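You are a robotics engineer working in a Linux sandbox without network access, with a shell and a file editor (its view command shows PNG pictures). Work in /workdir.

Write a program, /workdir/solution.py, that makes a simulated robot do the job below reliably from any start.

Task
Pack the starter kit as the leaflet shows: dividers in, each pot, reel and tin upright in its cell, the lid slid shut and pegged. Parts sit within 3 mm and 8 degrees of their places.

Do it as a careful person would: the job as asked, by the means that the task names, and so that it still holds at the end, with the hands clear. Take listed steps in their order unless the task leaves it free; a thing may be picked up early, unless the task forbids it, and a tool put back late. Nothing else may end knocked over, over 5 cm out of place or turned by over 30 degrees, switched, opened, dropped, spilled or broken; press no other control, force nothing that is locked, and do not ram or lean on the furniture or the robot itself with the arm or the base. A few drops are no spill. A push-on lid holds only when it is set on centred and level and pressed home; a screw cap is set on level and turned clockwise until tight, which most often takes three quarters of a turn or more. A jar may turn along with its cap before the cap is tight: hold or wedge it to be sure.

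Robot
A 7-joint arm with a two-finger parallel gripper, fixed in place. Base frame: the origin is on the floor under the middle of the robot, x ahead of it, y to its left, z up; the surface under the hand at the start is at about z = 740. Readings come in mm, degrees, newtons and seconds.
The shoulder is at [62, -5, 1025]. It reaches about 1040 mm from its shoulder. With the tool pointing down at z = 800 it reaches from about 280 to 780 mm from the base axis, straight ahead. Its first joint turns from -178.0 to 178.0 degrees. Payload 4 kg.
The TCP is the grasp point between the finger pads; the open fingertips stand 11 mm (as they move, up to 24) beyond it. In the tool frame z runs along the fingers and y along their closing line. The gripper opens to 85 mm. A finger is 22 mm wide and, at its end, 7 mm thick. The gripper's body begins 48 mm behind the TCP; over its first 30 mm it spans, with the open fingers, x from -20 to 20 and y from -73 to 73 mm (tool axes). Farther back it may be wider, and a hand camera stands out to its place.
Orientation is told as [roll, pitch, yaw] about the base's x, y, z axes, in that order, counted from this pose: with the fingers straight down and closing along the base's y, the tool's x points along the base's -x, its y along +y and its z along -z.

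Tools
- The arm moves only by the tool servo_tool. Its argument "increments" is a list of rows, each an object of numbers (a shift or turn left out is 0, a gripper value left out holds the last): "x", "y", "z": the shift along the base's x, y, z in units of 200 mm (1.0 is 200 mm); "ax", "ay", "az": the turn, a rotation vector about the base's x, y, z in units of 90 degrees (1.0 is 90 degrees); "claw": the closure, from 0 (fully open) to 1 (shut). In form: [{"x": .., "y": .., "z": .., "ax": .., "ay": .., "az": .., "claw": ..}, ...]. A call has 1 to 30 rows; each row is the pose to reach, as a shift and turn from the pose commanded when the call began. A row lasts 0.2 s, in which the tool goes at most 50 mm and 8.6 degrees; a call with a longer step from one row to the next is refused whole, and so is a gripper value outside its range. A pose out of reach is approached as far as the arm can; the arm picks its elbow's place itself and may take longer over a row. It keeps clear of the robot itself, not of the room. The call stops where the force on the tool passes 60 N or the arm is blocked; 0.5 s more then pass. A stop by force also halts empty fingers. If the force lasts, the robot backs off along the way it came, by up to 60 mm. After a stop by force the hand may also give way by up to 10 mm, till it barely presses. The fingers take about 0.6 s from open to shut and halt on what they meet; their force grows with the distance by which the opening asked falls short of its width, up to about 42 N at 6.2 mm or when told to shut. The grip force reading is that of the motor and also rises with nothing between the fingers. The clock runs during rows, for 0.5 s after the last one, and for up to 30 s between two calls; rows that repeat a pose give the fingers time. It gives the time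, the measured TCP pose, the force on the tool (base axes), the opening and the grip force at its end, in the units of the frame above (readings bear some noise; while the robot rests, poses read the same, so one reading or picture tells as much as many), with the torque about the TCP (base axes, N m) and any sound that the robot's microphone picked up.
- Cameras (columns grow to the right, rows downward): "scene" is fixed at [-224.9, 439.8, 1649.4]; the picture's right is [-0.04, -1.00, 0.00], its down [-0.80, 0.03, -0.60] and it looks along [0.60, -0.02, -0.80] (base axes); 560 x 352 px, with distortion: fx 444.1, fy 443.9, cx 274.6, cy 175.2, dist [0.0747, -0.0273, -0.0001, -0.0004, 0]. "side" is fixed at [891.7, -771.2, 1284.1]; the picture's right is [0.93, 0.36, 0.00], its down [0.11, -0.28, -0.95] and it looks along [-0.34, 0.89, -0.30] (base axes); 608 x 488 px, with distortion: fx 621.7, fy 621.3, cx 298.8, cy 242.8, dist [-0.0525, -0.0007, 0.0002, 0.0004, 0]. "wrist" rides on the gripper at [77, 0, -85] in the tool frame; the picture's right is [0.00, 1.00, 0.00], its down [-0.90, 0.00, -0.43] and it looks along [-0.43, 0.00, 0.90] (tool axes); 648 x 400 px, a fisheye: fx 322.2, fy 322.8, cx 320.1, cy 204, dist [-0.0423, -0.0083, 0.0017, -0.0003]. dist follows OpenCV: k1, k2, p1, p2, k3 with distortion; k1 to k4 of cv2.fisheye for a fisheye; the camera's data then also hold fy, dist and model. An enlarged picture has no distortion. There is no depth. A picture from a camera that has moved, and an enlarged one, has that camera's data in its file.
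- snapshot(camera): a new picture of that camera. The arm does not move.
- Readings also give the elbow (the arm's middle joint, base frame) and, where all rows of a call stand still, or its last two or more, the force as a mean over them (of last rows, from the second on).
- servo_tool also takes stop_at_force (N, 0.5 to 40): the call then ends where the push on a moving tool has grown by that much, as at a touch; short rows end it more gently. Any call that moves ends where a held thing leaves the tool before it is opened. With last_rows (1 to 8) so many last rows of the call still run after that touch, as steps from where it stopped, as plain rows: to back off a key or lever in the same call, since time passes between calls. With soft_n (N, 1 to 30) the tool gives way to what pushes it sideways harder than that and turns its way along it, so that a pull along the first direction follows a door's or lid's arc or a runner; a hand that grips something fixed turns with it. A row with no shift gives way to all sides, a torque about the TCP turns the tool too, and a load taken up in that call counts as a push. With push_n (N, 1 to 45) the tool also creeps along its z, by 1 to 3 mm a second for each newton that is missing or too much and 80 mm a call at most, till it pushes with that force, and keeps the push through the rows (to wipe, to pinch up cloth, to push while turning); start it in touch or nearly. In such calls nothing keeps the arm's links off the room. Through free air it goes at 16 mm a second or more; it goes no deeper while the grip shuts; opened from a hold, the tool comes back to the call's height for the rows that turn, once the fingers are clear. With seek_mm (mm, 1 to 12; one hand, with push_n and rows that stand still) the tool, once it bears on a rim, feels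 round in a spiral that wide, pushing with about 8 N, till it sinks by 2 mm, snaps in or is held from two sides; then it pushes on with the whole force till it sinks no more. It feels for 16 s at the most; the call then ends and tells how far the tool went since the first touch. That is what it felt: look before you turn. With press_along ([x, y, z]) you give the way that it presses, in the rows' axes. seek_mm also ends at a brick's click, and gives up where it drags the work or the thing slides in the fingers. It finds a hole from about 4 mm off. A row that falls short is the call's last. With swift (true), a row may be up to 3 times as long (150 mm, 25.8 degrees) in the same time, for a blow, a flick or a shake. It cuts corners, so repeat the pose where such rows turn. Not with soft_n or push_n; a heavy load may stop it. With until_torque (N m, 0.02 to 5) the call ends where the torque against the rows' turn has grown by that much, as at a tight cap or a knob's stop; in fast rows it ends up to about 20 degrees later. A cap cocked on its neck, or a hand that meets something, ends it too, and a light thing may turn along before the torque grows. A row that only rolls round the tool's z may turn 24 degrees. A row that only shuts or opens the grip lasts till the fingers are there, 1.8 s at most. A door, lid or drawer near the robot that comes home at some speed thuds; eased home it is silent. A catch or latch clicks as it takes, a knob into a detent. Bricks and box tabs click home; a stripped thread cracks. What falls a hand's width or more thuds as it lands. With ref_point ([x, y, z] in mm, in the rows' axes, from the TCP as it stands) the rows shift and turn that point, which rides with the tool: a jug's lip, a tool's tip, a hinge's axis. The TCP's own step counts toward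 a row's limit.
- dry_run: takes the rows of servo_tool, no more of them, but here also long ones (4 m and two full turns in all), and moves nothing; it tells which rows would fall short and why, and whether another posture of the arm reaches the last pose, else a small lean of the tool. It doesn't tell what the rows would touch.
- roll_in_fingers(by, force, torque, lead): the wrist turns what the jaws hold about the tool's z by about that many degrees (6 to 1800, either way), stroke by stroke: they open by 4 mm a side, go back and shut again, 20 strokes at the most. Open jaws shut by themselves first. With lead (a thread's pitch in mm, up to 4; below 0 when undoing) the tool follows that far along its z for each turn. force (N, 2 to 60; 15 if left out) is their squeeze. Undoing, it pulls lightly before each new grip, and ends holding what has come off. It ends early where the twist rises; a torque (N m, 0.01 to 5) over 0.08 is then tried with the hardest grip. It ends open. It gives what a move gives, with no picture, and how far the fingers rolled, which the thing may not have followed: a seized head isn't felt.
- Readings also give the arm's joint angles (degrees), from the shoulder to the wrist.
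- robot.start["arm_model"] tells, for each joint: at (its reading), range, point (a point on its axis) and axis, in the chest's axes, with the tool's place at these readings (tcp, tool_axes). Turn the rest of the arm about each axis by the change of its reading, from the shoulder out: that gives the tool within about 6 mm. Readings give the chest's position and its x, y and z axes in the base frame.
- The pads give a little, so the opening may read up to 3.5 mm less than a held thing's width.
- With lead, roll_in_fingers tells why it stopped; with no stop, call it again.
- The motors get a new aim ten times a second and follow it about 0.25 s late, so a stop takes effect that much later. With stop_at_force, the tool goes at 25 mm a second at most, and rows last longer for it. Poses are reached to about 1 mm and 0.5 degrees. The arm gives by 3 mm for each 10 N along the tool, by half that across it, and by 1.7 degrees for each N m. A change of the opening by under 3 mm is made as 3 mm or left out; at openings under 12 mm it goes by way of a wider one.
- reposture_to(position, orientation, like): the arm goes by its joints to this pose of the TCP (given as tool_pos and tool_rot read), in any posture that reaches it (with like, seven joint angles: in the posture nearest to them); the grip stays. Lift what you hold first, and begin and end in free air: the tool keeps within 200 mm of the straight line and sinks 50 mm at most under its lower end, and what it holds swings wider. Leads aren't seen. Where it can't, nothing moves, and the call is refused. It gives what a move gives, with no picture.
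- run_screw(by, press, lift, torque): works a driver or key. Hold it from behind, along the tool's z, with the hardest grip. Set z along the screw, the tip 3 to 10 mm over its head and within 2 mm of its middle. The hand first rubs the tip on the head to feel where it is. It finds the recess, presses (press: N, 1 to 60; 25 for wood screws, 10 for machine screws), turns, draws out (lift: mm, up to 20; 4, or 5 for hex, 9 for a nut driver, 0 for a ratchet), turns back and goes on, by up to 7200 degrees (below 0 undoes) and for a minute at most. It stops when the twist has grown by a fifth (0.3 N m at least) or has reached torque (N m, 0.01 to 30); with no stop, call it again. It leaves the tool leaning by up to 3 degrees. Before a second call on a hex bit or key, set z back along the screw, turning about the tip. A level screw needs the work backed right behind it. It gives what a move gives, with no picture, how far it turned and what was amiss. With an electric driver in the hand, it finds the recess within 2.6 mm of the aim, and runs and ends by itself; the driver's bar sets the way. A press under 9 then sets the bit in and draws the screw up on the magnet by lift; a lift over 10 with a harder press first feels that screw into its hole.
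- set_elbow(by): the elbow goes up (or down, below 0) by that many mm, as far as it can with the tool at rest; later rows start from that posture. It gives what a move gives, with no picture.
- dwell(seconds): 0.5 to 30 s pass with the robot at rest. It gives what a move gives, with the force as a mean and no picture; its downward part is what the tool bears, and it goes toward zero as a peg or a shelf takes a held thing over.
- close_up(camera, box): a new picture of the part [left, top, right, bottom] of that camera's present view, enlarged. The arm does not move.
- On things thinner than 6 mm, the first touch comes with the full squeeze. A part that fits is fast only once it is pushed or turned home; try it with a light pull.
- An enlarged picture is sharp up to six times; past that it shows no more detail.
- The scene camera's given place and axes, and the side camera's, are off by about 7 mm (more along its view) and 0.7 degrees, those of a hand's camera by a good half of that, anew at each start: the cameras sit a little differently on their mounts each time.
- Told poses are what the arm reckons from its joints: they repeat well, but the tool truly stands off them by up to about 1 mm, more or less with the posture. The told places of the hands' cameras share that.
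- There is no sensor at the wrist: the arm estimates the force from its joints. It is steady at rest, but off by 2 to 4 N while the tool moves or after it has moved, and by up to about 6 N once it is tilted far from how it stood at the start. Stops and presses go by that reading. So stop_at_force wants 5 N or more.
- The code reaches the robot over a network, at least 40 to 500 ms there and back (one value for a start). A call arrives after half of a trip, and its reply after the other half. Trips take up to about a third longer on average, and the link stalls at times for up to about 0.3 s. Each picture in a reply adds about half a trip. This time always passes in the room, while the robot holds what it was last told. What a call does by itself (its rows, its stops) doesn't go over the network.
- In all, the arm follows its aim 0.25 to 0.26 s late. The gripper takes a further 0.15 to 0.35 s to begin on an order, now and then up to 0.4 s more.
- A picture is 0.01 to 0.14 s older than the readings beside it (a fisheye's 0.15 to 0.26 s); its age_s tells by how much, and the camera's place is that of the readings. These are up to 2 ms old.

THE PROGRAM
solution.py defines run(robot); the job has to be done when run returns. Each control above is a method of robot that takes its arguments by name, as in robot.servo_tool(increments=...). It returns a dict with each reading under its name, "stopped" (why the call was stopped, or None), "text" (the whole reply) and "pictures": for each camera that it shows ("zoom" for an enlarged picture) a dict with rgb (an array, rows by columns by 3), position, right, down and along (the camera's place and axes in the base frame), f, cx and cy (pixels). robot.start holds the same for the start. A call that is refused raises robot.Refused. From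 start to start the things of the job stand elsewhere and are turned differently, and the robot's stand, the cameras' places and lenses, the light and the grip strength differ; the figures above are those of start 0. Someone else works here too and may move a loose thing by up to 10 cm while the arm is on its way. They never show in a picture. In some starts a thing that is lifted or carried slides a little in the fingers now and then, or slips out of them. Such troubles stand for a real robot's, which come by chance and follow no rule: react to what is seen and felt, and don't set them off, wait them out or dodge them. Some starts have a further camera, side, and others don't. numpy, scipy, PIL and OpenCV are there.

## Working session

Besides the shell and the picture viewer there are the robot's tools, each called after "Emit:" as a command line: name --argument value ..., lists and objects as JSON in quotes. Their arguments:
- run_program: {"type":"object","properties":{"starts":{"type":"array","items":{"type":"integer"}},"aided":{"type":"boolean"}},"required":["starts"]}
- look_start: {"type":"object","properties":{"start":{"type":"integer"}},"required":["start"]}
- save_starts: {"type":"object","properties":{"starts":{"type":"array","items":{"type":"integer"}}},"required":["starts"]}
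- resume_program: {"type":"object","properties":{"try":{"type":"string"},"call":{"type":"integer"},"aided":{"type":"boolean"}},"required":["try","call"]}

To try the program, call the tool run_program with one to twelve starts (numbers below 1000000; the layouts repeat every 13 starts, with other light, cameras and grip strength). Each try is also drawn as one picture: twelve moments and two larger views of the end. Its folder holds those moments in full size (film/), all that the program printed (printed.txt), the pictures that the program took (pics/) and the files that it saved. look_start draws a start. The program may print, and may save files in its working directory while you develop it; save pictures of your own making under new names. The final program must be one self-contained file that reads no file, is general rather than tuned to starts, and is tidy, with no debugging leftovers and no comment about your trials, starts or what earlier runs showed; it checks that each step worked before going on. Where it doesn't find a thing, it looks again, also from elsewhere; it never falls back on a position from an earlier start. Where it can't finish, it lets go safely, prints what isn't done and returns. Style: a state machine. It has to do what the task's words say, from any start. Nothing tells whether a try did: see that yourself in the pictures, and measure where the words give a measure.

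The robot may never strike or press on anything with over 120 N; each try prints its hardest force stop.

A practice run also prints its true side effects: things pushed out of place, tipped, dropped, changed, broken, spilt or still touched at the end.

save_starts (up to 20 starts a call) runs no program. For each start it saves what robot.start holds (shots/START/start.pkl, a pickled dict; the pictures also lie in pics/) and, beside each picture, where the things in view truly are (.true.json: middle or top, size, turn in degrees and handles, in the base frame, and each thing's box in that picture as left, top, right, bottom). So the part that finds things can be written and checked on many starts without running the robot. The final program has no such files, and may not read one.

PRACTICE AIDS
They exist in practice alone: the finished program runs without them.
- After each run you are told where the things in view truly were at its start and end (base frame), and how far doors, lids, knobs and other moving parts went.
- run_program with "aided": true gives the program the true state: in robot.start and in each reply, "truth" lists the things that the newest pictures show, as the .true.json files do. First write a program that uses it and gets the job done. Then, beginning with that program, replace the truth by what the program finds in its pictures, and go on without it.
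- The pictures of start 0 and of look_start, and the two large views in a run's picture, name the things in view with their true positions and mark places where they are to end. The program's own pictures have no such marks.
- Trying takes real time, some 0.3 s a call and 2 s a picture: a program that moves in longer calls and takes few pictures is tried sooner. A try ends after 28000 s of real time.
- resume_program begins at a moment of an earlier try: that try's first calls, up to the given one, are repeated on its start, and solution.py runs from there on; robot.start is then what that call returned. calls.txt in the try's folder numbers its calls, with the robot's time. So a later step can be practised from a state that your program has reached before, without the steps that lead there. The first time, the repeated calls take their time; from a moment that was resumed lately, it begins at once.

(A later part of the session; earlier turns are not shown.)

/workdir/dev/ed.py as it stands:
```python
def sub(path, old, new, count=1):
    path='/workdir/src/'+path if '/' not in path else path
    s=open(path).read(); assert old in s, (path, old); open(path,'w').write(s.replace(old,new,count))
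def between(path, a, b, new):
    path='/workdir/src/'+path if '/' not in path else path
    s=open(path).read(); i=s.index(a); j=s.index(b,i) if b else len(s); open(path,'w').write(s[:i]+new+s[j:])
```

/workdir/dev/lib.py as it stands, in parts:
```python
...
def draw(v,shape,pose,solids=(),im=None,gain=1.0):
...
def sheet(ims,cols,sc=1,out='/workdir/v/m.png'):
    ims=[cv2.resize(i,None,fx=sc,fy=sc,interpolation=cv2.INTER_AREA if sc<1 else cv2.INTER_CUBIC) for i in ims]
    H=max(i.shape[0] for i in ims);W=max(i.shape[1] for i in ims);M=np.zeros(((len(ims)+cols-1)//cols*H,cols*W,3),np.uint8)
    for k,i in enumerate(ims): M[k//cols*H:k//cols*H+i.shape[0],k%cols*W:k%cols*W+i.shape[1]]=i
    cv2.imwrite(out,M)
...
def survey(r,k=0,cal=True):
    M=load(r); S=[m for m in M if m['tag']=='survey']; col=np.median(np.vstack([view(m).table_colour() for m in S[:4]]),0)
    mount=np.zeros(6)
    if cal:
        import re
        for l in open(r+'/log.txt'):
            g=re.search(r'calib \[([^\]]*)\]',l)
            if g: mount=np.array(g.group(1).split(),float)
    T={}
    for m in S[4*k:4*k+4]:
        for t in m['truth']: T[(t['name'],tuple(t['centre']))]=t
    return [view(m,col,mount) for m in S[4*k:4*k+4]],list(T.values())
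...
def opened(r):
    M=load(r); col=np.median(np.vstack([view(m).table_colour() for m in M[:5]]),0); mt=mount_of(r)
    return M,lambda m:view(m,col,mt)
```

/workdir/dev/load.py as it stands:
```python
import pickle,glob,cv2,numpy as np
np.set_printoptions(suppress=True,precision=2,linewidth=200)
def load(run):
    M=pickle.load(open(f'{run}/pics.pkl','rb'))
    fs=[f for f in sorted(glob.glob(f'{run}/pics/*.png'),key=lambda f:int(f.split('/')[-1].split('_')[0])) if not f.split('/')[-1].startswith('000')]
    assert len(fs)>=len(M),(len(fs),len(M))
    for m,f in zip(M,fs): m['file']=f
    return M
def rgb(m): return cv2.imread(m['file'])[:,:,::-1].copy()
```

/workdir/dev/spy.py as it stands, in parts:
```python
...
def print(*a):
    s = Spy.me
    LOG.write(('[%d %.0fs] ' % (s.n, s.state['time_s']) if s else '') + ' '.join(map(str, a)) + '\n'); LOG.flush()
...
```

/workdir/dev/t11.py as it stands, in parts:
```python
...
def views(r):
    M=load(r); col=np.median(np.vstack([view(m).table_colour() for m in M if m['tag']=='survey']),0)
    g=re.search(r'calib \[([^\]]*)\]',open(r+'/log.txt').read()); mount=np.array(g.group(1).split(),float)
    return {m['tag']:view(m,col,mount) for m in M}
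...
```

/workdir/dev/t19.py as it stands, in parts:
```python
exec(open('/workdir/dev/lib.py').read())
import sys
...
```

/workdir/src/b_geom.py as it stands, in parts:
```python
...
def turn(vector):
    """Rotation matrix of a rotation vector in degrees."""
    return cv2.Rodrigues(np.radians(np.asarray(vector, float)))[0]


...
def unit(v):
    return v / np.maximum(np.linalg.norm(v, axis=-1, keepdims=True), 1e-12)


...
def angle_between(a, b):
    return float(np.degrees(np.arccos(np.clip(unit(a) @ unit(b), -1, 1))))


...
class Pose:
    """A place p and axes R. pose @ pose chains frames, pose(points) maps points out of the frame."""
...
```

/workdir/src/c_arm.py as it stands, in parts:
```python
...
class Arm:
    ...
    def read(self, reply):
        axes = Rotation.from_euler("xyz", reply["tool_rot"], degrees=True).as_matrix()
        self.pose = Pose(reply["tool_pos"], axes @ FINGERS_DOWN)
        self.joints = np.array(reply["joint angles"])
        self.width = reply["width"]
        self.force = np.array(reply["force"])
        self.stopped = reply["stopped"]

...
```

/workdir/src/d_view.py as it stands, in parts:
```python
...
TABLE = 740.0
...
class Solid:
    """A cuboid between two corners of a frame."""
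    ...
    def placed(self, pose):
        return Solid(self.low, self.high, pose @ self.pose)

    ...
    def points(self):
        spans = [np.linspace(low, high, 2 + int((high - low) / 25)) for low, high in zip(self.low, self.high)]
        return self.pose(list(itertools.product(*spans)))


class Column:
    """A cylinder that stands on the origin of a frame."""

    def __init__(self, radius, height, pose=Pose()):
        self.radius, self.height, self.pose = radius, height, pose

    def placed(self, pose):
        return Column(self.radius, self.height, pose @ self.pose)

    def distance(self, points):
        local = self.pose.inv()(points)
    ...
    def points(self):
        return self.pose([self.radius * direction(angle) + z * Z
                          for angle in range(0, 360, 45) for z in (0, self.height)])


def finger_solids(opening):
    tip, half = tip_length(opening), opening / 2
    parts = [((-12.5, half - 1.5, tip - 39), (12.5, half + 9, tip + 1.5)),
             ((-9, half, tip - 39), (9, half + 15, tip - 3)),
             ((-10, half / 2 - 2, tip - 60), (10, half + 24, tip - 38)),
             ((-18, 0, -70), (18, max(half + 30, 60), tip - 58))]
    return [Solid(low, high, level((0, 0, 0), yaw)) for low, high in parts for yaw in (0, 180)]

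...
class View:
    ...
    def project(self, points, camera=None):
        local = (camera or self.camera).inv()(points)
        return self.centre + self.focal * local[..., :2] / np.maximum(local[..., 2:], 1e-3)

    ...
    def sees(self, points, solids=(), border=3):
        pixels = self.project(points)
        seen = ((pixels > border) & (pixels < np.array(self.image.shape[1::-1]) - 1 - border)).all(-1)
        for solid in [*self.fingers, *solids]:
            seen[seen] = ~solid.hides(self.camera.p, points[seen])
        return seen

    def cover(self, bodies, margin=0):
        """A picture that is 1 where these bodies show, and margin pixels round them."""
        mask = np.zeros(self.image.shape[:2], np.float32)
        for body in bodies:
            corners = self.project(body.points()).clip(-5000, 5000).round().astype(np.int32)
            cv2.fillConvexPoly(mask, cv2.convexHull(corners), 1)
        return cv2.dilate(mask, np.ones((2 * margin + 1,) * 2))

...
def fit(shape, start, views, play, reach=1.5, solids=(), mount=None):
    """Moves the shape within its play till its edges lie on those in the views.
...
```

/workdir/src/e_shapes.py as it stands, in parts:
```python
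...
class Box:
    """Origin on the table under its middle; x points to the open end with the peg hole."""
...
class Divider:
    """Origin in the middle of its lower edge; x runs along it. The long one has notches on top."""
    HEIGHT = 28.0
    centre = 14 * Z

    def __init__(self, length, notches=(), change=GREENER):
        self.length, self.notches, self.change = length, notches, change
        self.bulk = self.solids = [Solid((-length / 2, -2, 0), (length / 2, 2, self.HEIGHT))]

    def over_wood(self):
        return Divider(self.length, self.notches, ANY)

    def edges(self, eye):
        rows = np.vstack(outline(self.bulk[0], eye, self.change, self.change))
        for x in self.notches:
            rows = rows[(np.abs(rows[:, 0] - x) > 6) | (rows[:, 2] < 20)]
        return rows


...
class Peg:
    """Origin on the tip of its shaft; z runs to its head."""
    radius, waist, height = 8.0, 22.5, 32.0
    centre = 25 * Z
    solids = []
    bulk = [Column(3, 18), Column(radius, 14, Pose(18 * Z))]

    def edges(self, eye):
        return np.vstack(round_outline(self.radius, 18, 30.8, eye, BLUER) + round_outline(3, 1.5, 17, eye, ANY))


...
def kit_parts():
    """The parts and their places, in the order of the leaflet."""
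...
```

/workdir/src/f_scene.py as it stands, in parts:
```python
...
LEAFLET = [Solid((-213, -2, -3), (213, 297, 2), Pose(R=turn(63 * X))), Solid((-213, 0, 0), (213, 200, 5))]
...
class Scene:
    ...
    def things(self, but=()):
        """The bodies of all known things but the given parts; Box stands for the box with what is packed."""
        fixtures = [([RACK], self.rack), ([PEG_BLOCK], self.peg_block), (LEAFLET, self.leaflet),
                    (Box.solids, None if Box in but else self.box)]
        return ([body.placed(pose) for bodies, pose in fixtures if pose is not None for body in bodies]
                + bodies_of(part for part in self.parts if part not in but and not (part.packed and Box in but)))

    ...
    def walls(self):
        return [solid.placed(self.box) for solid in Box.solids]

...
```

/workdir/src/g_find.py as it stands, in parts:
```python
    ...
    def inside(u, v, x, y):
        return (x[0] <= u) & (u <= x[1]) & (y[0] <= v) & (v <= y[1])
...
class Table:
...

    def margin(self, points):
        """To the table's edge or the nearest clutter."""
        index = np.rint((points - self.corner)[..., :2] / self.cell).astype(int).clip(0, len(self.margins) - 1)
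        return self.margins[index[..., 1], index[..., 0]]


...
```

View /workdir/v/m.png

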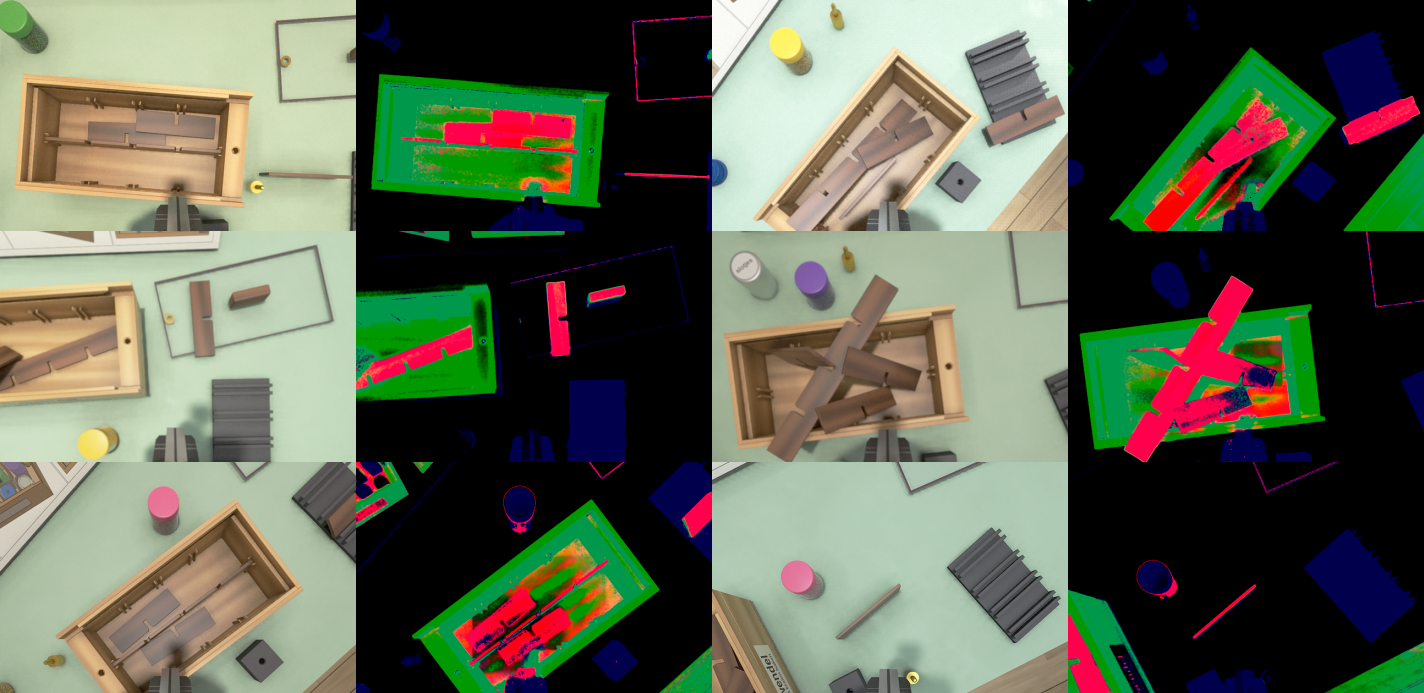

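```bash
cd /workdir; python - <<'EOF'
exec(open('/workdir/dev/ed.py').read())
sub('d_view.py','''        return self.pose(list(itertools.product(*spans)))
''','''        return self.pose(list(itertools.product(*spans)))

    def skin(self):
        """Patches of the surface: rows of a point and a normal as long as the patch is large."""
        size, rows = self.high - self.low, []
        counts = np.ceil(size / 10).astype(int)
        for axis, side in itertools.product(range(3), (0, 1)):
            spans = [[side] if k == axis else (np.arange(counts[k]) + 0.5) / counts[k] for k in range(3)]
            points = self.low + size * np.array(list(itertools.product(*spans)))
            normal = np.eye(3)[axis] * (2 * side - 1) * size.prod() / size[axis] / len(points)
            rows += [[*point, *normal] for point in points]
        return np.array(rows)
''')
sub('d_view.py','''                          for angle in range(0, 360, 45) for z in (0, self.height)])
''','''                          for angle in range(0, 360, 45) for z in (0, self.height)])

    def skin(self):
        radius, height = self.radius, self.height
        rows = [[*self.pose(radius * out + share * height * Z), *out * np.pi * radius * height / 24]
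                for out in RIM_POINTS for share in (0.12, 0.37, 0.63, 0.88)]
        rows += [[*self.pose(share * radius * out + end * height * Z), *Z * (2 * end - 1) * np.pi * radius ** 2 / 24]
                 for out in RIM_POINTS for share in (0.5, 0.87) for end in (0, 1)]
        return np.array(rows)
''')
sub('e_shapes.py','''    centre = 14 * Z

    def __init__(self, length''','''    centre, colour = 14 * Z, "brown"

    def __init__(self, length''')
sub('e_shapes.py','''    centre = 14 * Z
    solids = [Solid((-24''','''    centre, colour = 14 * Z, "brown"
    solids = [Solid((-24''')
sub('e_shapes.py','''    centre = 25 * Z
''','''    centre, colour = 25 * Z, "brass"
''')
sub('g_find.py','''    def margin(self, points):
        """To the table's edge or the nearest clutter."""
        index = np.rint((points - self.corner)[..., :2] / self.cell).astype(int).clip(0, len(self.margins) - 1)
        return self.margins[index[..., 1], index[..., 0]]
''','''    def cells(self, points):
        index = np.rint((points - self.corner)[..., :2] / self.cell).astype(int).clip(0, len(self.inside) - 1)
        return index[..., 1], index[..., 0]

    def margin(self, points):
        """To the table's edge or the nearest clutter."""
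        return self.margins[self.cells(points)]

    def shows_in(self, view):
        """For each pixel: does it look at the table or at something on it?"""
        rays = view.rays(np.stack(np.indices(view.image.shape[:2])[::-1], -1))
        return self.inside[self.cells(view.camera.p + rays * (TABLE - view.camera.p[2]) / rays[..., 2:].clip(max=-0.01))]
''')
EOF
cat > src/g_hunt.py <<'EOF'


RESTING = Rotation.create_group("O")
ANY_WAY = np.array([3.0, 3.0, 3.0, 8.0, 8.0, 8.0])


def turned_over(shape, pose, axis=X):
    return pose @ Pose(shape.centre, turn(180 * axis)) @ Pose(-shape.centre)


def roughness(views, points, normals, solids):
    """How speckled the views are at those of these points of a surface that face them."""
    values = []
    for view in views:
        shown = points[((unit(view.camera.p - points) * normals).sum(1) > 0.4) & view.sees(points, solids)]
        grey = np.log(view.image.mean(2) + 20)
        detail = cv2.blur(np.abs(cv2.GaussianBlur(grey, (0, 0), 0.8) - cv2.GaussianBlur(grey, (0, 0), 2)), (3, 3))
        values += list(detail[tuple(view.project(shown).round().astype(int).T[::-1])])
    return float(np.mean(values)) if len(values) > 5 else np.nan


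class Hunt:
    """Finds a part that may lie any way, by matching its silhouette to its colour in several views."""

    def __init__(self, scene, part, views):
        self.scene, self.shape, self.views = scene, part.shape, views
        shape = part.shape
        self.skin = np.vstack([body.skin() for body in shape.solids or shape.bulk]) - [*shape.centre, 0, 0, 0]
        others = [other for other in scene.parts if other is not part and other.pose is not None]
        alike = [body.placed(other.pose) for other in others if other.shape.colour == shape.colour
                 for body in other.shape.solids or other.shape.bulk]
        if scene.leaflet is not None:
            alike += [body.placed(scene.leaflet) for body in LEAFLET]
        known = scene.things([part])
        tall = [body for body in known if np.ptp(body.points()[:, 2]) > 25]
        self.gains = []
        for view in views:
            mask = view.mask(shape.colour)
            if shape.colour != "brown":
                mask = np.maximum(mask, 0.8 * view.mask("other") * (1 - view.cover(
                    [Box.OUTSIDE.placed(scene.box), *known], 6)))
            gain = np.maximum(mask - 0.4, 0.3 * view.cover(tall) - 0.4)
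            gain *= (1 - view.cover(view.fingers + alike, 3)) * scene.table.shows_in(view)
            self.gains.append(cv2.GaussianBlur(cv2.copyMakeBorder(gain[2:-2, 2:-2], 2, 2, 2, 2, 0), (0, 0), 1.5))

    def lookups(self, points):
        for view, gain in zip(self.views, self.gains):
            index = np.rint(view.project(points)).clip(0, len(gain) - 1).astype(int)
            yield view, gain[index[..., 1], index[..., 0]]

    def seeds(self, middle, span, step):
        """The points round the middle that have the part's colour in all the views that see them."""
        steps = np.arange(-span / 2, span / 2, step)
        points = np.stack(np.meshgrid(middle[0] + steps, middle[1] + steps, TABLE + np.arange(2, 105, step)), -1)
        points = points.reshape(-1, 3)[self.scene.table.inside[self.scene.table.cells(points.reshape(-1, 3))]]
        gains = np.array([gain for _, gain in self.lookups(points)])
        return points[((gains > 0.1).sum(0) >= 2) & (gains.sum(0) > 0.25 * (gains != 0).sum(0))]

    def scores(self, centres, axes):
        """For each guess: the coloured area within its silhouettes less the rest, as a share of their area."""
        points = self.skin[:, :3] @ axes.swapaxes(1, 2) + centres[:, None]
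        score = area = 0
        for view, gain in self.lookups(points):
            towards = (unit(view.camera.p - centres)[:, None] @ axes)[:, 0]
            shown = np.maximum(towards @ self.skin[:, 3:].T, 0)
            score, area = score + (shown * gain).sum(1), area + shown.sum(1)
        lowest = points[..., 2].min(1) - TABLE
        return score / len(self.views) - 20 * np.maximum(-lowest - 1, 0) - 0.1 * lowest, score / area / 0.6

    def climb(self, seeds):
        """Tries many poses at the seeds and improves the best. Returns a pose and how well it is coloured."""
        if not len(seeds):
            return None, 0.0
        random = np.random.default_rng(0)
        count = 3000
        centres = seeds[random.integers(len(seeds), size=count)]
        axes = (Rotation.from_rotvec(random.normal(size=(count, 3)) * [0.2, 0.2, 3] * (random.random((count, 1)) < 2))
                .as_matrix())
        leans = Rotation.from_rotvec(random.normal(size=(count, 3)) * 0.4 * random.random((count, 1)))
        rests = RESTING[random.integers(len(RESTING), size=count)]
        axes = (Rotation.from_rotvec(np.outer(random.uniform(0, 2 * np.pi, count), Z)) * leans * rests).as_matrix()
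        scores, _ = self.scores(centres, axes)
        for kept, size in zip(np.geomspace(120, 3, 24).astype(int), np.geomspace(12, 0.6, 24)):
            best = np.argsort(-scores)[:kept]
            tries = max(10, 360 // kept)
            steps = random.normal(size=(kept, tries, 6)) * size * (random.random((kept, tries, 6)) < 0.5)
            steps[:, 0] = 0
            turns = Rotation.from_rotvec((steps[..., 3:] * self.turn_sizes()).reshape(-1, 3)).as_matrix()
            centres = (centres[best, None] + steps[..., :3] @ axes[best].swapaxes(1, 2)).reshape(-1, 3)
            axes = np.repeat(axes[best], tries, 0) @ turns
            scores, shares = self.scores(centres, axes)
            best = scores.reshape(kept, tries).argmax(1) + tries * np.arange(kept)
            centres, axes, scores, shares = centres[best], axes[best], scores[best], shares[best]
        best = scores.argmax()
        return Pose(centres[best], axes[best]) @ Pose(-self.shape.centre), float(shares[best])

    def turn_sizes(self):
        """About each axis, the turn in radians that moves the part's outline by about 1 mm."""
        spread = (self.skin[:, :3] ** 2).max(0)
        return 1 / np.sqrt(spread.sum() - spread)
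EOF
cat > dev/t20.py <<'EOF'
exec(open('/workdir/dev/lib.py').read())
import sys,time,types
mod=sys.modules['__main__']
class U(pickle.Unpickler):
    def find_class(s,m,n): return globals()[n] if 'run_path' in m else super().find_class(m,n)
import io
def cks(r): return {n:U(io.BytesIO(b)).load() for n,b in pickle.load(open(r+'/ck.pkl','rb')).items()}
def cases(rs):
    for r in rs:
        M,vw=opened(r); CK=cks(r); D=[m for m in M if m['tag'].startswith('drop')]
        for k in range(0,len(D)-3,4):
            ms=D[k:k+4]; c=CK[ms[-1]['n']]; sc=c['scene']; part=c['part']
            for p in sc.parts: p.shape=next(q.shape for q in kit_parts() if q.name==p.name)
            lost=np.array(re.findall(r'dropped \w+ ?\w* \[([^\]]*)\]',open(r+'/log.txt').read())[k//4].split(),float)
            yield r,ms,[vw(m) for m in ms],sc,part,lost
def crop(v,im,c,size,px=230):
    p=v.project(c); s=int(size*v.focal/np.linalg.norm(v.camera.p-c))
    return cv2.resize(cv2.getRectSubPix(im,(2*s,2*s),(float(p[0]),float(p[1]))),(px,px),interpolation=cv2.INTER_AREA)
if __name__=='__main__' and sys.argv[0].endswith('t20.py'):
    ims=[]; found={}
    for r,ms,V,sc,part,lost in cases(sys.argv[1:]):
        for p in sc.parts:
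            if (r,sc.parts.index(p)) in found: p.pose=found[r,sc.parts.index(p)]
        t0=time.time(); h=Hunt(sc,part,V); S=h.seeds(lost,400,4); t1=time.time(); P,col=h.climb(S); t2=time.time()
        if P is None: print(r,part.name,'none'); continue
        shape=part.shape.over_wood() if isinstance(part.shape,Divider) else part.shape
        Q,sh=fit(shape,P,V,ANY_WAY,reach=2.5,solids=sc.walls()); found[r,sc.parts.index(part)]=Q
        ts=[t for t in ms[-1]['truth'] if part.name.split()[0] in t['name']]; t=min(ts,key=lambda t:np.linalg.norm(Q(shape.centre)-t['centre']))
        print(r[-2:],part.name,len(S),'%.1f %.1fs'%(t1-t0,t2-t1),'col %.2f share %.2f'%(col,sh),(P(shape.centre)-t['centre']).round(1),(Q(shape.centre)-t['centre']).round(1),'tilt %.0f %.0f true %d'%(angle_between(P.R[:,2],Z),angle_between(Q.R[:,2],Z),t['tilt']),'z',t['centre'][2])
        ims.append(crop(V[1],draw(V[1],shape,Q,sc.walls(),gain=1.4),Q(shape.centre),shape.length*.65 if isinstance(shape,Divider) else 40))
    sheet(ims,6)
EOF
python dev/t20.py runs/020_*
```

```text
67 short divider 39 1.2 0.3s col 0.05 share 0.65 [-0.1  1.7  5.9] [0.1 0.7 5. ] tilt 10 5 true 0 z 754.0
67 short divider 2697 0.9 0.2s col 0.64 share 0.68 [1.6 1.  1.8] [0.2 1.  0.4] tilt 76 84 true 90 z 750.0
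67 short divider 2602 0.8 0.2s col 0.57 share 0.64 [ 7.1 -0.2 -5.9] [ 4.3 -2.6 -5.3] tilt 90 90 true 90 z 753.0
68 short divider 444 0.8 0.3s col 0.14 share 0.30 [-223.6   94.2  -13.9] [-225.1   93.4  -13.5] tilt 82 82 true 0 z 762.0
68 short divider 2704 1.0 0.3s col 0.93 share 0.72 [ 0.1 -3.1 -2.4] [ 0.7 -0.4 -0.3] tilt 97 91 true 90 z 755.0
68 short divider 9233 0.8 0.3s col 0.88 share 0.33 [ 5.3  6.7 -8.1] [ 5.8  5.6 -8.3] tilt 86 86 true 94 z 764.0
69 long divider 526 0.8 0.5s col 0.06 share 0.21 [-143.4  110.3   46.3] [-144.3  110.9   48.6] tilt 129 127 true 0 z 762.0
69 short divider 3245 0.8 0.2s col 0.85 share 0.75 [102.  -77.8 -34. ] [104.1 -79.9 -32.4] tilt 91 91 true 82 z 781.0
69 short divider 257 0.7 0.2s col 0.34 share 0.65 [0.4 0.3 3.1] [ 1.2 -0.7  3.2] tilt 174 172 true 0 z 767.0
69 short divider 2682 0.7 0.2s col 0.93 share 0.94 [ 3.5  1.2 -2.7] [ 1.2 -0.6 -1. ] tilt 84 86 true 90 z 746.0
70 long divider 2374 1.0 0.6s col 0.27 share 0.12 [ 27.7  30.4 -71. ] [ 26.4  29.4 -70.9] tilt 85 85 true 0 z 817.0
70 short divider 8722 0.9 0.3s col 0.89 share 0.72 [-41.6 -14.  -20.1] [-44.8 -14.7 -16.7] tilt 91 88 true 0 z 821.0
70 short divider 4213 1.0 0.3s col 0.66 share 0.72 [ 66.7  12.9 -19. ] [ 69.1  12.9 -16.9] tilt 83 85 true 0 z 821.0
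70 short divider 5512 1.0 0.4s col 0.66 share 0.26 [5.3 6.3 9.6] [6.3 6.1 9.7] tilt 81 80 true 90 z 783.0
71 short divider 1702 1.4 0.3s col 0.82 share 0.59 [-0.5 -2.3 -8. ] [-0.7 -0.4 -3.6] tilt 92 86 true 112 z 752.0
71 short divider 7546 1.0 0.4s col 0.84 share 0.75 [ 0.9 -1.5 -1.9] [-0.2  0.3 -0.3] tilt 94 89 true 90 z 750.0
71 short divider 5405 0.8 0.3s col 0.86 share 0.93 [-4.4  2.3  0.3] [-0.3  0.1  0.4] tilt 84 85 true 90 z 750.0
73 long divider 7859 0.9 0.5s col 0.88 share 0.73 [ 9.2  6.9 -8.2] [8.2 4.9 1.7] tilt 90 88 true 87 z 773.0
73 short divider 1352 0.7 0.2s col 0.34 share 0.45 [ -9.  -12.1  -5.4] [ -9.1 -11.9  -5.6] tilt 99 97 true 48 z 764.0
73 short divider 2013 0.8 0.2s col 0.48 share 0.86 [ 1.3 -0.9 -1.8] [ 0.7  0.4 -0.4] tilt 87 92 true 82 z 776.0
73 short divider 82 0.8 0.2s col 0.07 share 0.90 [ 0.7 -0.1  0.7] [0.6 0.3 0.2] tilt 179 179 true 0 z 754.0
```

View /workdir/v/m.png

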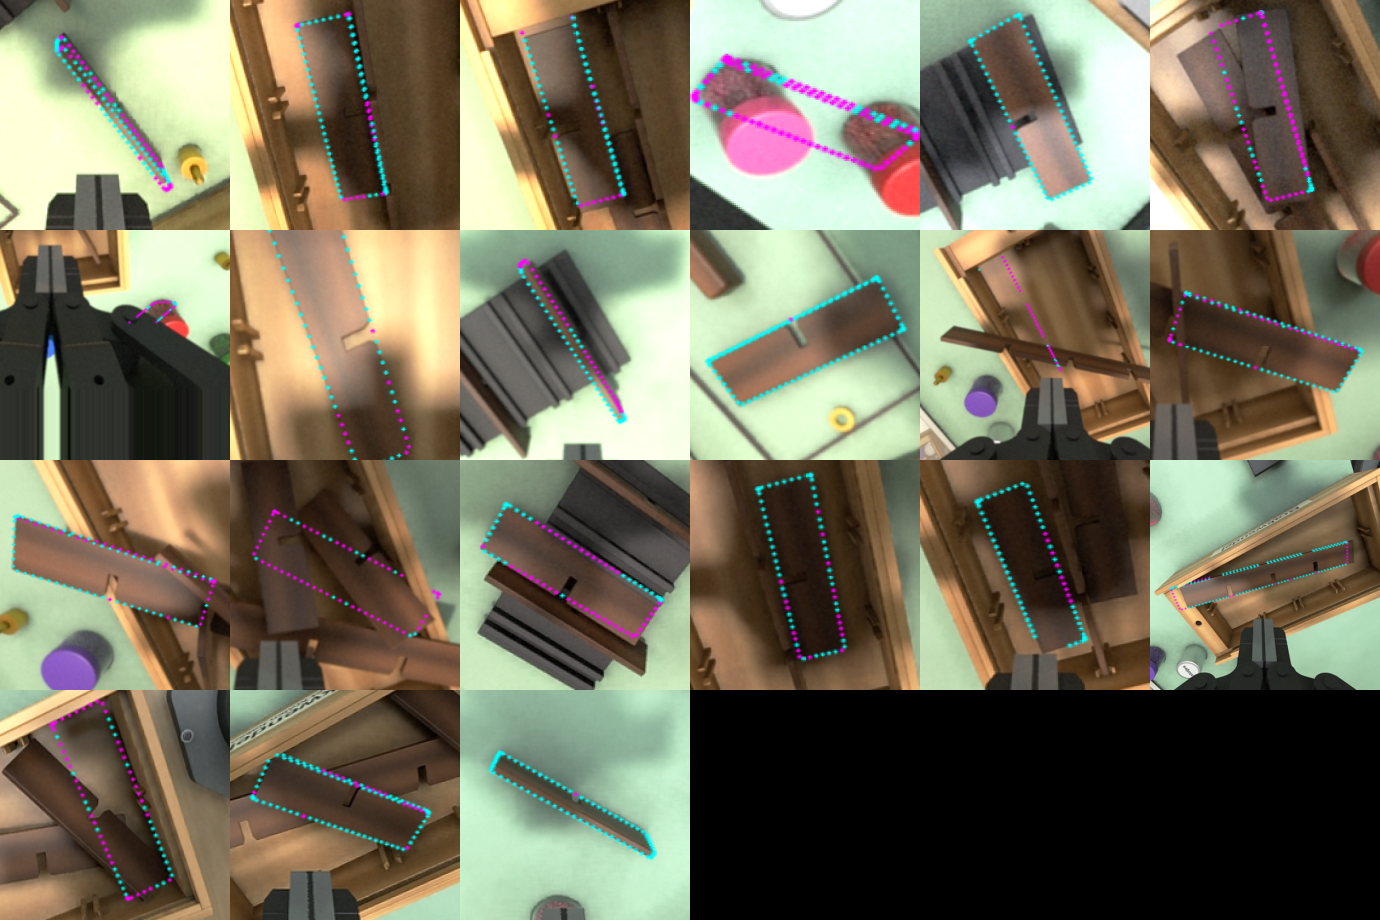

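```bash
cd /workdir; cat build.sh; wc -l src/*; ls dev runs | head -100
```

```text
#!/bin/bash
# usage: build.sh [driver]  (no driver: the final program)
cd /workdir
if [ -z "$1" ]; then cat src/*.py | grep -v '  #D$' > solution.py; else cat src/*.py dev/spy.py dev/helpers.py dev/$1.py > solution.py; fi
python -m py_compile solution.py && wc -l solution.py
   13 src/a_head.py
   94 src/b_geom.py
  144 src/c_arm.py
  314 src/d_view.py
  168 src/e_shapes.py
   86 src/f_scene.py
  252 src/g_find.py
  100 src/g_hunt.py
  172 src/h_hand.py
  652 src/i_job.py
 1995 total
dev:
base.py
collect.py
drive.py
drop.py
e1.py
e2.py
e3.py
e4.py
e5.py
e6.py
e7.py
ed.py
g1.py
g2.py
g3.py
helpers.py
lay.py
lib.py
load.py
mock.py
spy.py
t1.py
t10.py
t11.py
t12.py
t13.py
t14.py
t15.py
t16.py
t17.py
t18.py
t19.py
t2.py
t20.py
t3.py
t4.py
t5.py
t6.py
t7.py
t8.py
t9.py
vis0.py

runs:
002_start0
004_start5
005_start5
006_start5
007_start0
007_start11
007_start13
007_start2
007_start3
007_start5
007_start6
007_start7
008_start13
008_start2
008_start6
008_start7
009_start26
009_start27
009_start28
009_start29
009_start30
009_start31
009_start32
009_start33
009_start34
009_start35
009_start36
009_start38
010_start3
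010_start5
010_start7
011_start3
011_start6
012_start3
012_start6
013_start3
013_start6
014_start39
014_start40
014_start41
014_start42
014_start43
014_start44
014_start45
015_start12
015_start41
016_start39
016_start40
016_start42
016_start43
016_start44
016_start45
016_start46
016_start47
016_start48
```

```bash
cd /workdir; cat src/a_head.py src/b_geom.py src/c_arm.py
```

```text
"""Packs the starter kit: dividers, pots, reels and tin, sliding lid and locking peg.

The job runs as a state machine (class Job). Everything is found with the hand camera,
by fitting edge models of the parts to its pictures. Lengths are in mm, angles in degrees.
"""
import itertools

import cv2
import numpy as np
from scipy.ndimage import gaussian_filter1d, maximum_filter
from scipy.optimize import least_squares, linear_sum_assignment
from scipy.spatial.transform import Rotation


# ---------------------------------------------------------------- geometry

X, Y, Z = np.eye(3)
FINGERS_DOWN = np.diag([-1.0, 1.0, -1.0])


class Trouble(Exception):
    """A step did not work as planned; the state machine looks again and tries anew."""


def turn(vector):
    """Rotation matrix of a rotation vector in degrees."""
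    return cv2.Rodrigues(np.radians(np.asarray(vector, float)))[0]


def turn_vector(matrix):
    return Rotation.from_matrix(matrix).as_rotvec(degrees=True)


def wrap(angle, period=360.0):
    return (angle + period / 2) % period - period / 2


def unit(v):
    return v / np.maximum(np.linalg.norm(v, axis=-1, keepdims=True), 1e-12)


def heading(v):
    return float(np.degrees(np.arctan2(v[1], v[0])))


def direction(angle):
    return np.array([np.cos(np.radians(angle)), np.sin(np.radians(angle)), 0.0])


def angle_between(a, b):
    return float(np.degrees(np.arccos(np.clip(unit(a) @ unit(b), -1, 1))))


def swing(a, b):
    """The smallest rotation that takes direction a to direction b."""
    return turn(unit(np.cross(a, b)) * angle_between(a, b))


class Pose:
    """A place p and axes R. pose @ pose chains frames, pose(points) maps points out of the frame."""

    def __init__(self, p=(0, 0, 0), R=np.eye(3)):
        self.p, self.R = np.array(p, float), np.array(R, float)

    def __matmul__(self, other):
        return Pose(self(other.p), self.R @ other.R)

    def __call__(self, points):
        return np.asarray(points, float) @ self.R.T + self.p

    def inv(self):
        return Pose(-self.R.T @ self.p, self.R.T)

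    def shifted(self, by):
        return Pose(self.p + by, self.R)

    def raised(self, by):
        return self.shifted(by * Z)

    def at_height(self, z):
        return self.raised(z - self.p[2])

    def nudged(self, six):
        """Shifted and turned along its own axes."""
        return self @ Pose(six[:3], turn(six[3:6]))

    @property
    def yaw(self):
        return heading(self.R[:, 0])


def level(p, yaw=0.0):
    return Pose(p, turn(yaw * Z))


def hand_axes(yaw, tilt=0.0):
    """Fingers down, turned by yaw, then tilted about their closing line (above 0 lifts the camera)."""
    return turn(yaw * Z) @ turn(tilt * Y) @ FINGERS_DOWN



def spins(step):
    return [level((0, 0, 0), yaw) for yaw in range(0, 360, step)]


ENDS = spins(180)
RIM_POINTS = np.array([direction(angle) for angle in range(0, 360, 30)])

# ---------------------------------------------------------------- the arm

UPPER_ARM, FOREARM, WRIST_TO_TCP = 421.0, 314.0, 310.0
FULL_OPENING = 85.0


def tip_length(opening):
    """How far the fingertips stand beyond the TCP."""
    return float(np.sqrt(57.2 ** 2 - (opening / 2 - 5.5) ** 2) - 32.7)


class Arm:
    """Moves the arm by servo_tool and keeps its last readings."""

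    def __init__(self, robot):
        self.robot = robot
        model = robot.start["arm_model"]
        self.shoulder = np.array(robot.start["chest position"]) + [*model["point"][0][:2], 0.0]
        self.read(robot.start)
        self.aim = self.pose

    def read(self, reply):
        axes = Rotation.from_euler("xyz", reply["tool_rot"], degrees=True).as_matrix()
        self.pose = Pose(reply["tool_pos"], axes @ FINGERS_DOWN)
        self.joints = np.array(reply["joint angles"])
        self.width = reply["width"]
        self.force = np.array(reply["force"])
        self.stopped = reply["stopped"]

    def azimuth(self, p):
        return heading(p - self.shoulder)

    def radius(self, p):
        return float(np.hypot(*(p - self.shoulder)[:2]))

    def around(self, radius, azimuth, z):
        return np.array([*(self.shoulder + radius * direction(azimuth))[:2], z])

    def posture(self, pose):
        """Shoulder-to-wrist distance, wrist bend and last joint's angle, with the elbow up."""
        along = pose.R[:, 2]
        span = pose.p - WRIST_TO_TCP * along - self.shoulder
        reach = np.linalg.norm(span)
        cosine = (UPPER_ARM ** 2 + reach ** 2 - FOREARM ** 2) / (2 * UPPER_ARM * reach)
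        lift = np.degrees(np.arccos(np.clip(cosine, -1, 1)))
        elbow = UPPER_ARM * turn(lift * unit(np.cross(span, Z))) @ unit(span)
        hinge = unit(np.cross(along, span - elbow))
        spin = np.degrees(np.arctan2(np.cross(pose.R[:, 1], hinge) @ along, pose.R[:, 1] @ hinge))
        return reach, angle_between(span - elbow, along), spin

    def reaches(self, pose):
        reach, bend, spin = self.posture(pose)
        return 270 < reach < 722 and 15 < bend < 110 and abs(spin) < 158

    def strain(self, pose):
        """0 for an easy pose, about 1.5 at the edge of what the arm reaches."""
        reach, bend, spin = self.posture(pose)
        return max(0, (340 - reach) / 45, (reach - 700) / 15, (40 - bend) / 14, (bend - 95) / 10, (abs(spin) - 128) / 20)

    def route(self, start, goal, polar=False):
        """The way from start to goal as a function of 0..1; the last joint keeps off its stop."""
        leans = [turn_vector(swing(-Z, pose.R[:, 2])) for pose in (start, goal)]
        yaws = [heading((turn(-lean) @ pose.R @ FINGERS_DOWN)[:, 0])
                for lean, pose in zip(leans, (start, goal))]
        sweep = wrap(self.azimuth(goal.p) - self.azimuth(start.p))
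        expected = self.posture(goal)[2] - self.posture(start)[2] + sweep
        twist = wrap(yaws[1] - yaws[0])
        if abs(twist) > 20:
            twist = expected + wrap(twist - expected)

        def pose_at(s):
            p = start.p + s * (goal.p - start.p)
            if polar:
                p = self.around((1 - s) * self.radius(start.p) + s * self.radius(goal.p),
                                self.azimuth(start.p) + s * sweep, p[2])
            return Pose(p, turn((1 - s) * leans[0] + s * leans[1]) @ hand_axes(yaws[0] + s * twist))
        return pose_at

    def steps(self, start, goal, step, polar=False):
        """Poses from start to goal, at most step apart, eased in and out on longer ways."""
        pose_at = self.route(start, goal, polar)
        probes = [pose_at(s) for s in np.linspace(0, 1, 9)]
        rows = 8 * max(max(np.linalg.norm(b.p - a.p) / step,
                           np.linalg.norm(turn_vector(b.R @ a.R.T)) / min(7.5, step))
                       for a, b in zip(probes, probes[1:]))
        weights = np.ones(int(rows) + 1)
        if step > 10 and rows > 1:
            weights = np.r_[0.4, weights, 0.4]
        return [pose_at(s) for s in np.cumsum(weights) / weights.sum()]

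    def follow(self, poses, opening=None, **options):
        """Runs through the poses. True if it was not stopped."""
        for chunk in np.array_split(np.arange(len(poses)), (len(poses) + 29) // 30):
            rows = []
            for index in chunk:
                shift = (poses[index].p - self.aim.p) / 200
                twist = turn_vector(poses[index].R @ self.aim.R.T) / 90
                rows.append(dict(zip(("x", "y", "z", "ax", "ay", "az"), map(float, [*shift, *twist]))))
                if opening is not None:
                    rows[-1]["claw"] = float(np.clip(1 - opening / FULL_OPENING, 0, 1))
            self.read(self.robot.servo_tool(increments=rows, **options))
            if self.stopped:
                self.aim = self.pose
                return False
            self.aim = poses[chunk[-1]]
        return True

    def line(self, *goals, step=30.0, **options):
        """Goes through the goals in straight lines. True if it was not stopped."""
        poses = [self.aim]
        for goal in goals:
            poses += self.steps(poses[-1], goal, step)
        return self.follow(poses[1:], **options)

    def settle(self):
        """In free air the arm stands close to its aim: keeps the remembered aim from drifting."""
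        miss = self.pose.p - self.aim.p
        twist = turn_vector(self.pose.R @ self.aim.R.T)
        share = 1.0 if np.linalg.norm(miss) > 2.5 or np.linalg.norm(twist) > 1.5 else 0.25
        self.aim = Pose(self.aim.p + share * miss, turn(share * twist) @ self.aim.R)

    def open_to(self, opening):
        self.follow([self.aim], opening=opening)

    def raise_elbow(self):
        self.read(self.robot.set_elbow(by=300))

    def unwind(self):
        """Turns the hand on the spot till the last joint is mid-range."""
        twists = np.linspace(0, self.joints[6], 2 + int(abs(self.joints[6]) / 7.5))
        self.follow([self.aim @ level((0, 0, 0), twist) for twist in twists[1:]])

    def straighten(self):
        """High in free air: takes the twist out of the upper arm."""
        if abs(self.joints[2]) > 25:
            angles = Rotation.from_matrix(self.aim.R @ FINGERS_DOWN).as_euler("xyz", degrees=True)
            plain = [self.azimuth(self.aim.p), 10, 0, 90, 0, 60, 0]
            try:
                self.read(self.robot.reposture_to(position=self.aim.p.tolist(), orientation=angles.tolist(), like=plain))
                self.aim = self.pose
            except self.robot.Refused:
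                print('reposture refused', self.joints)  #D
                self.raise_elbow()
```

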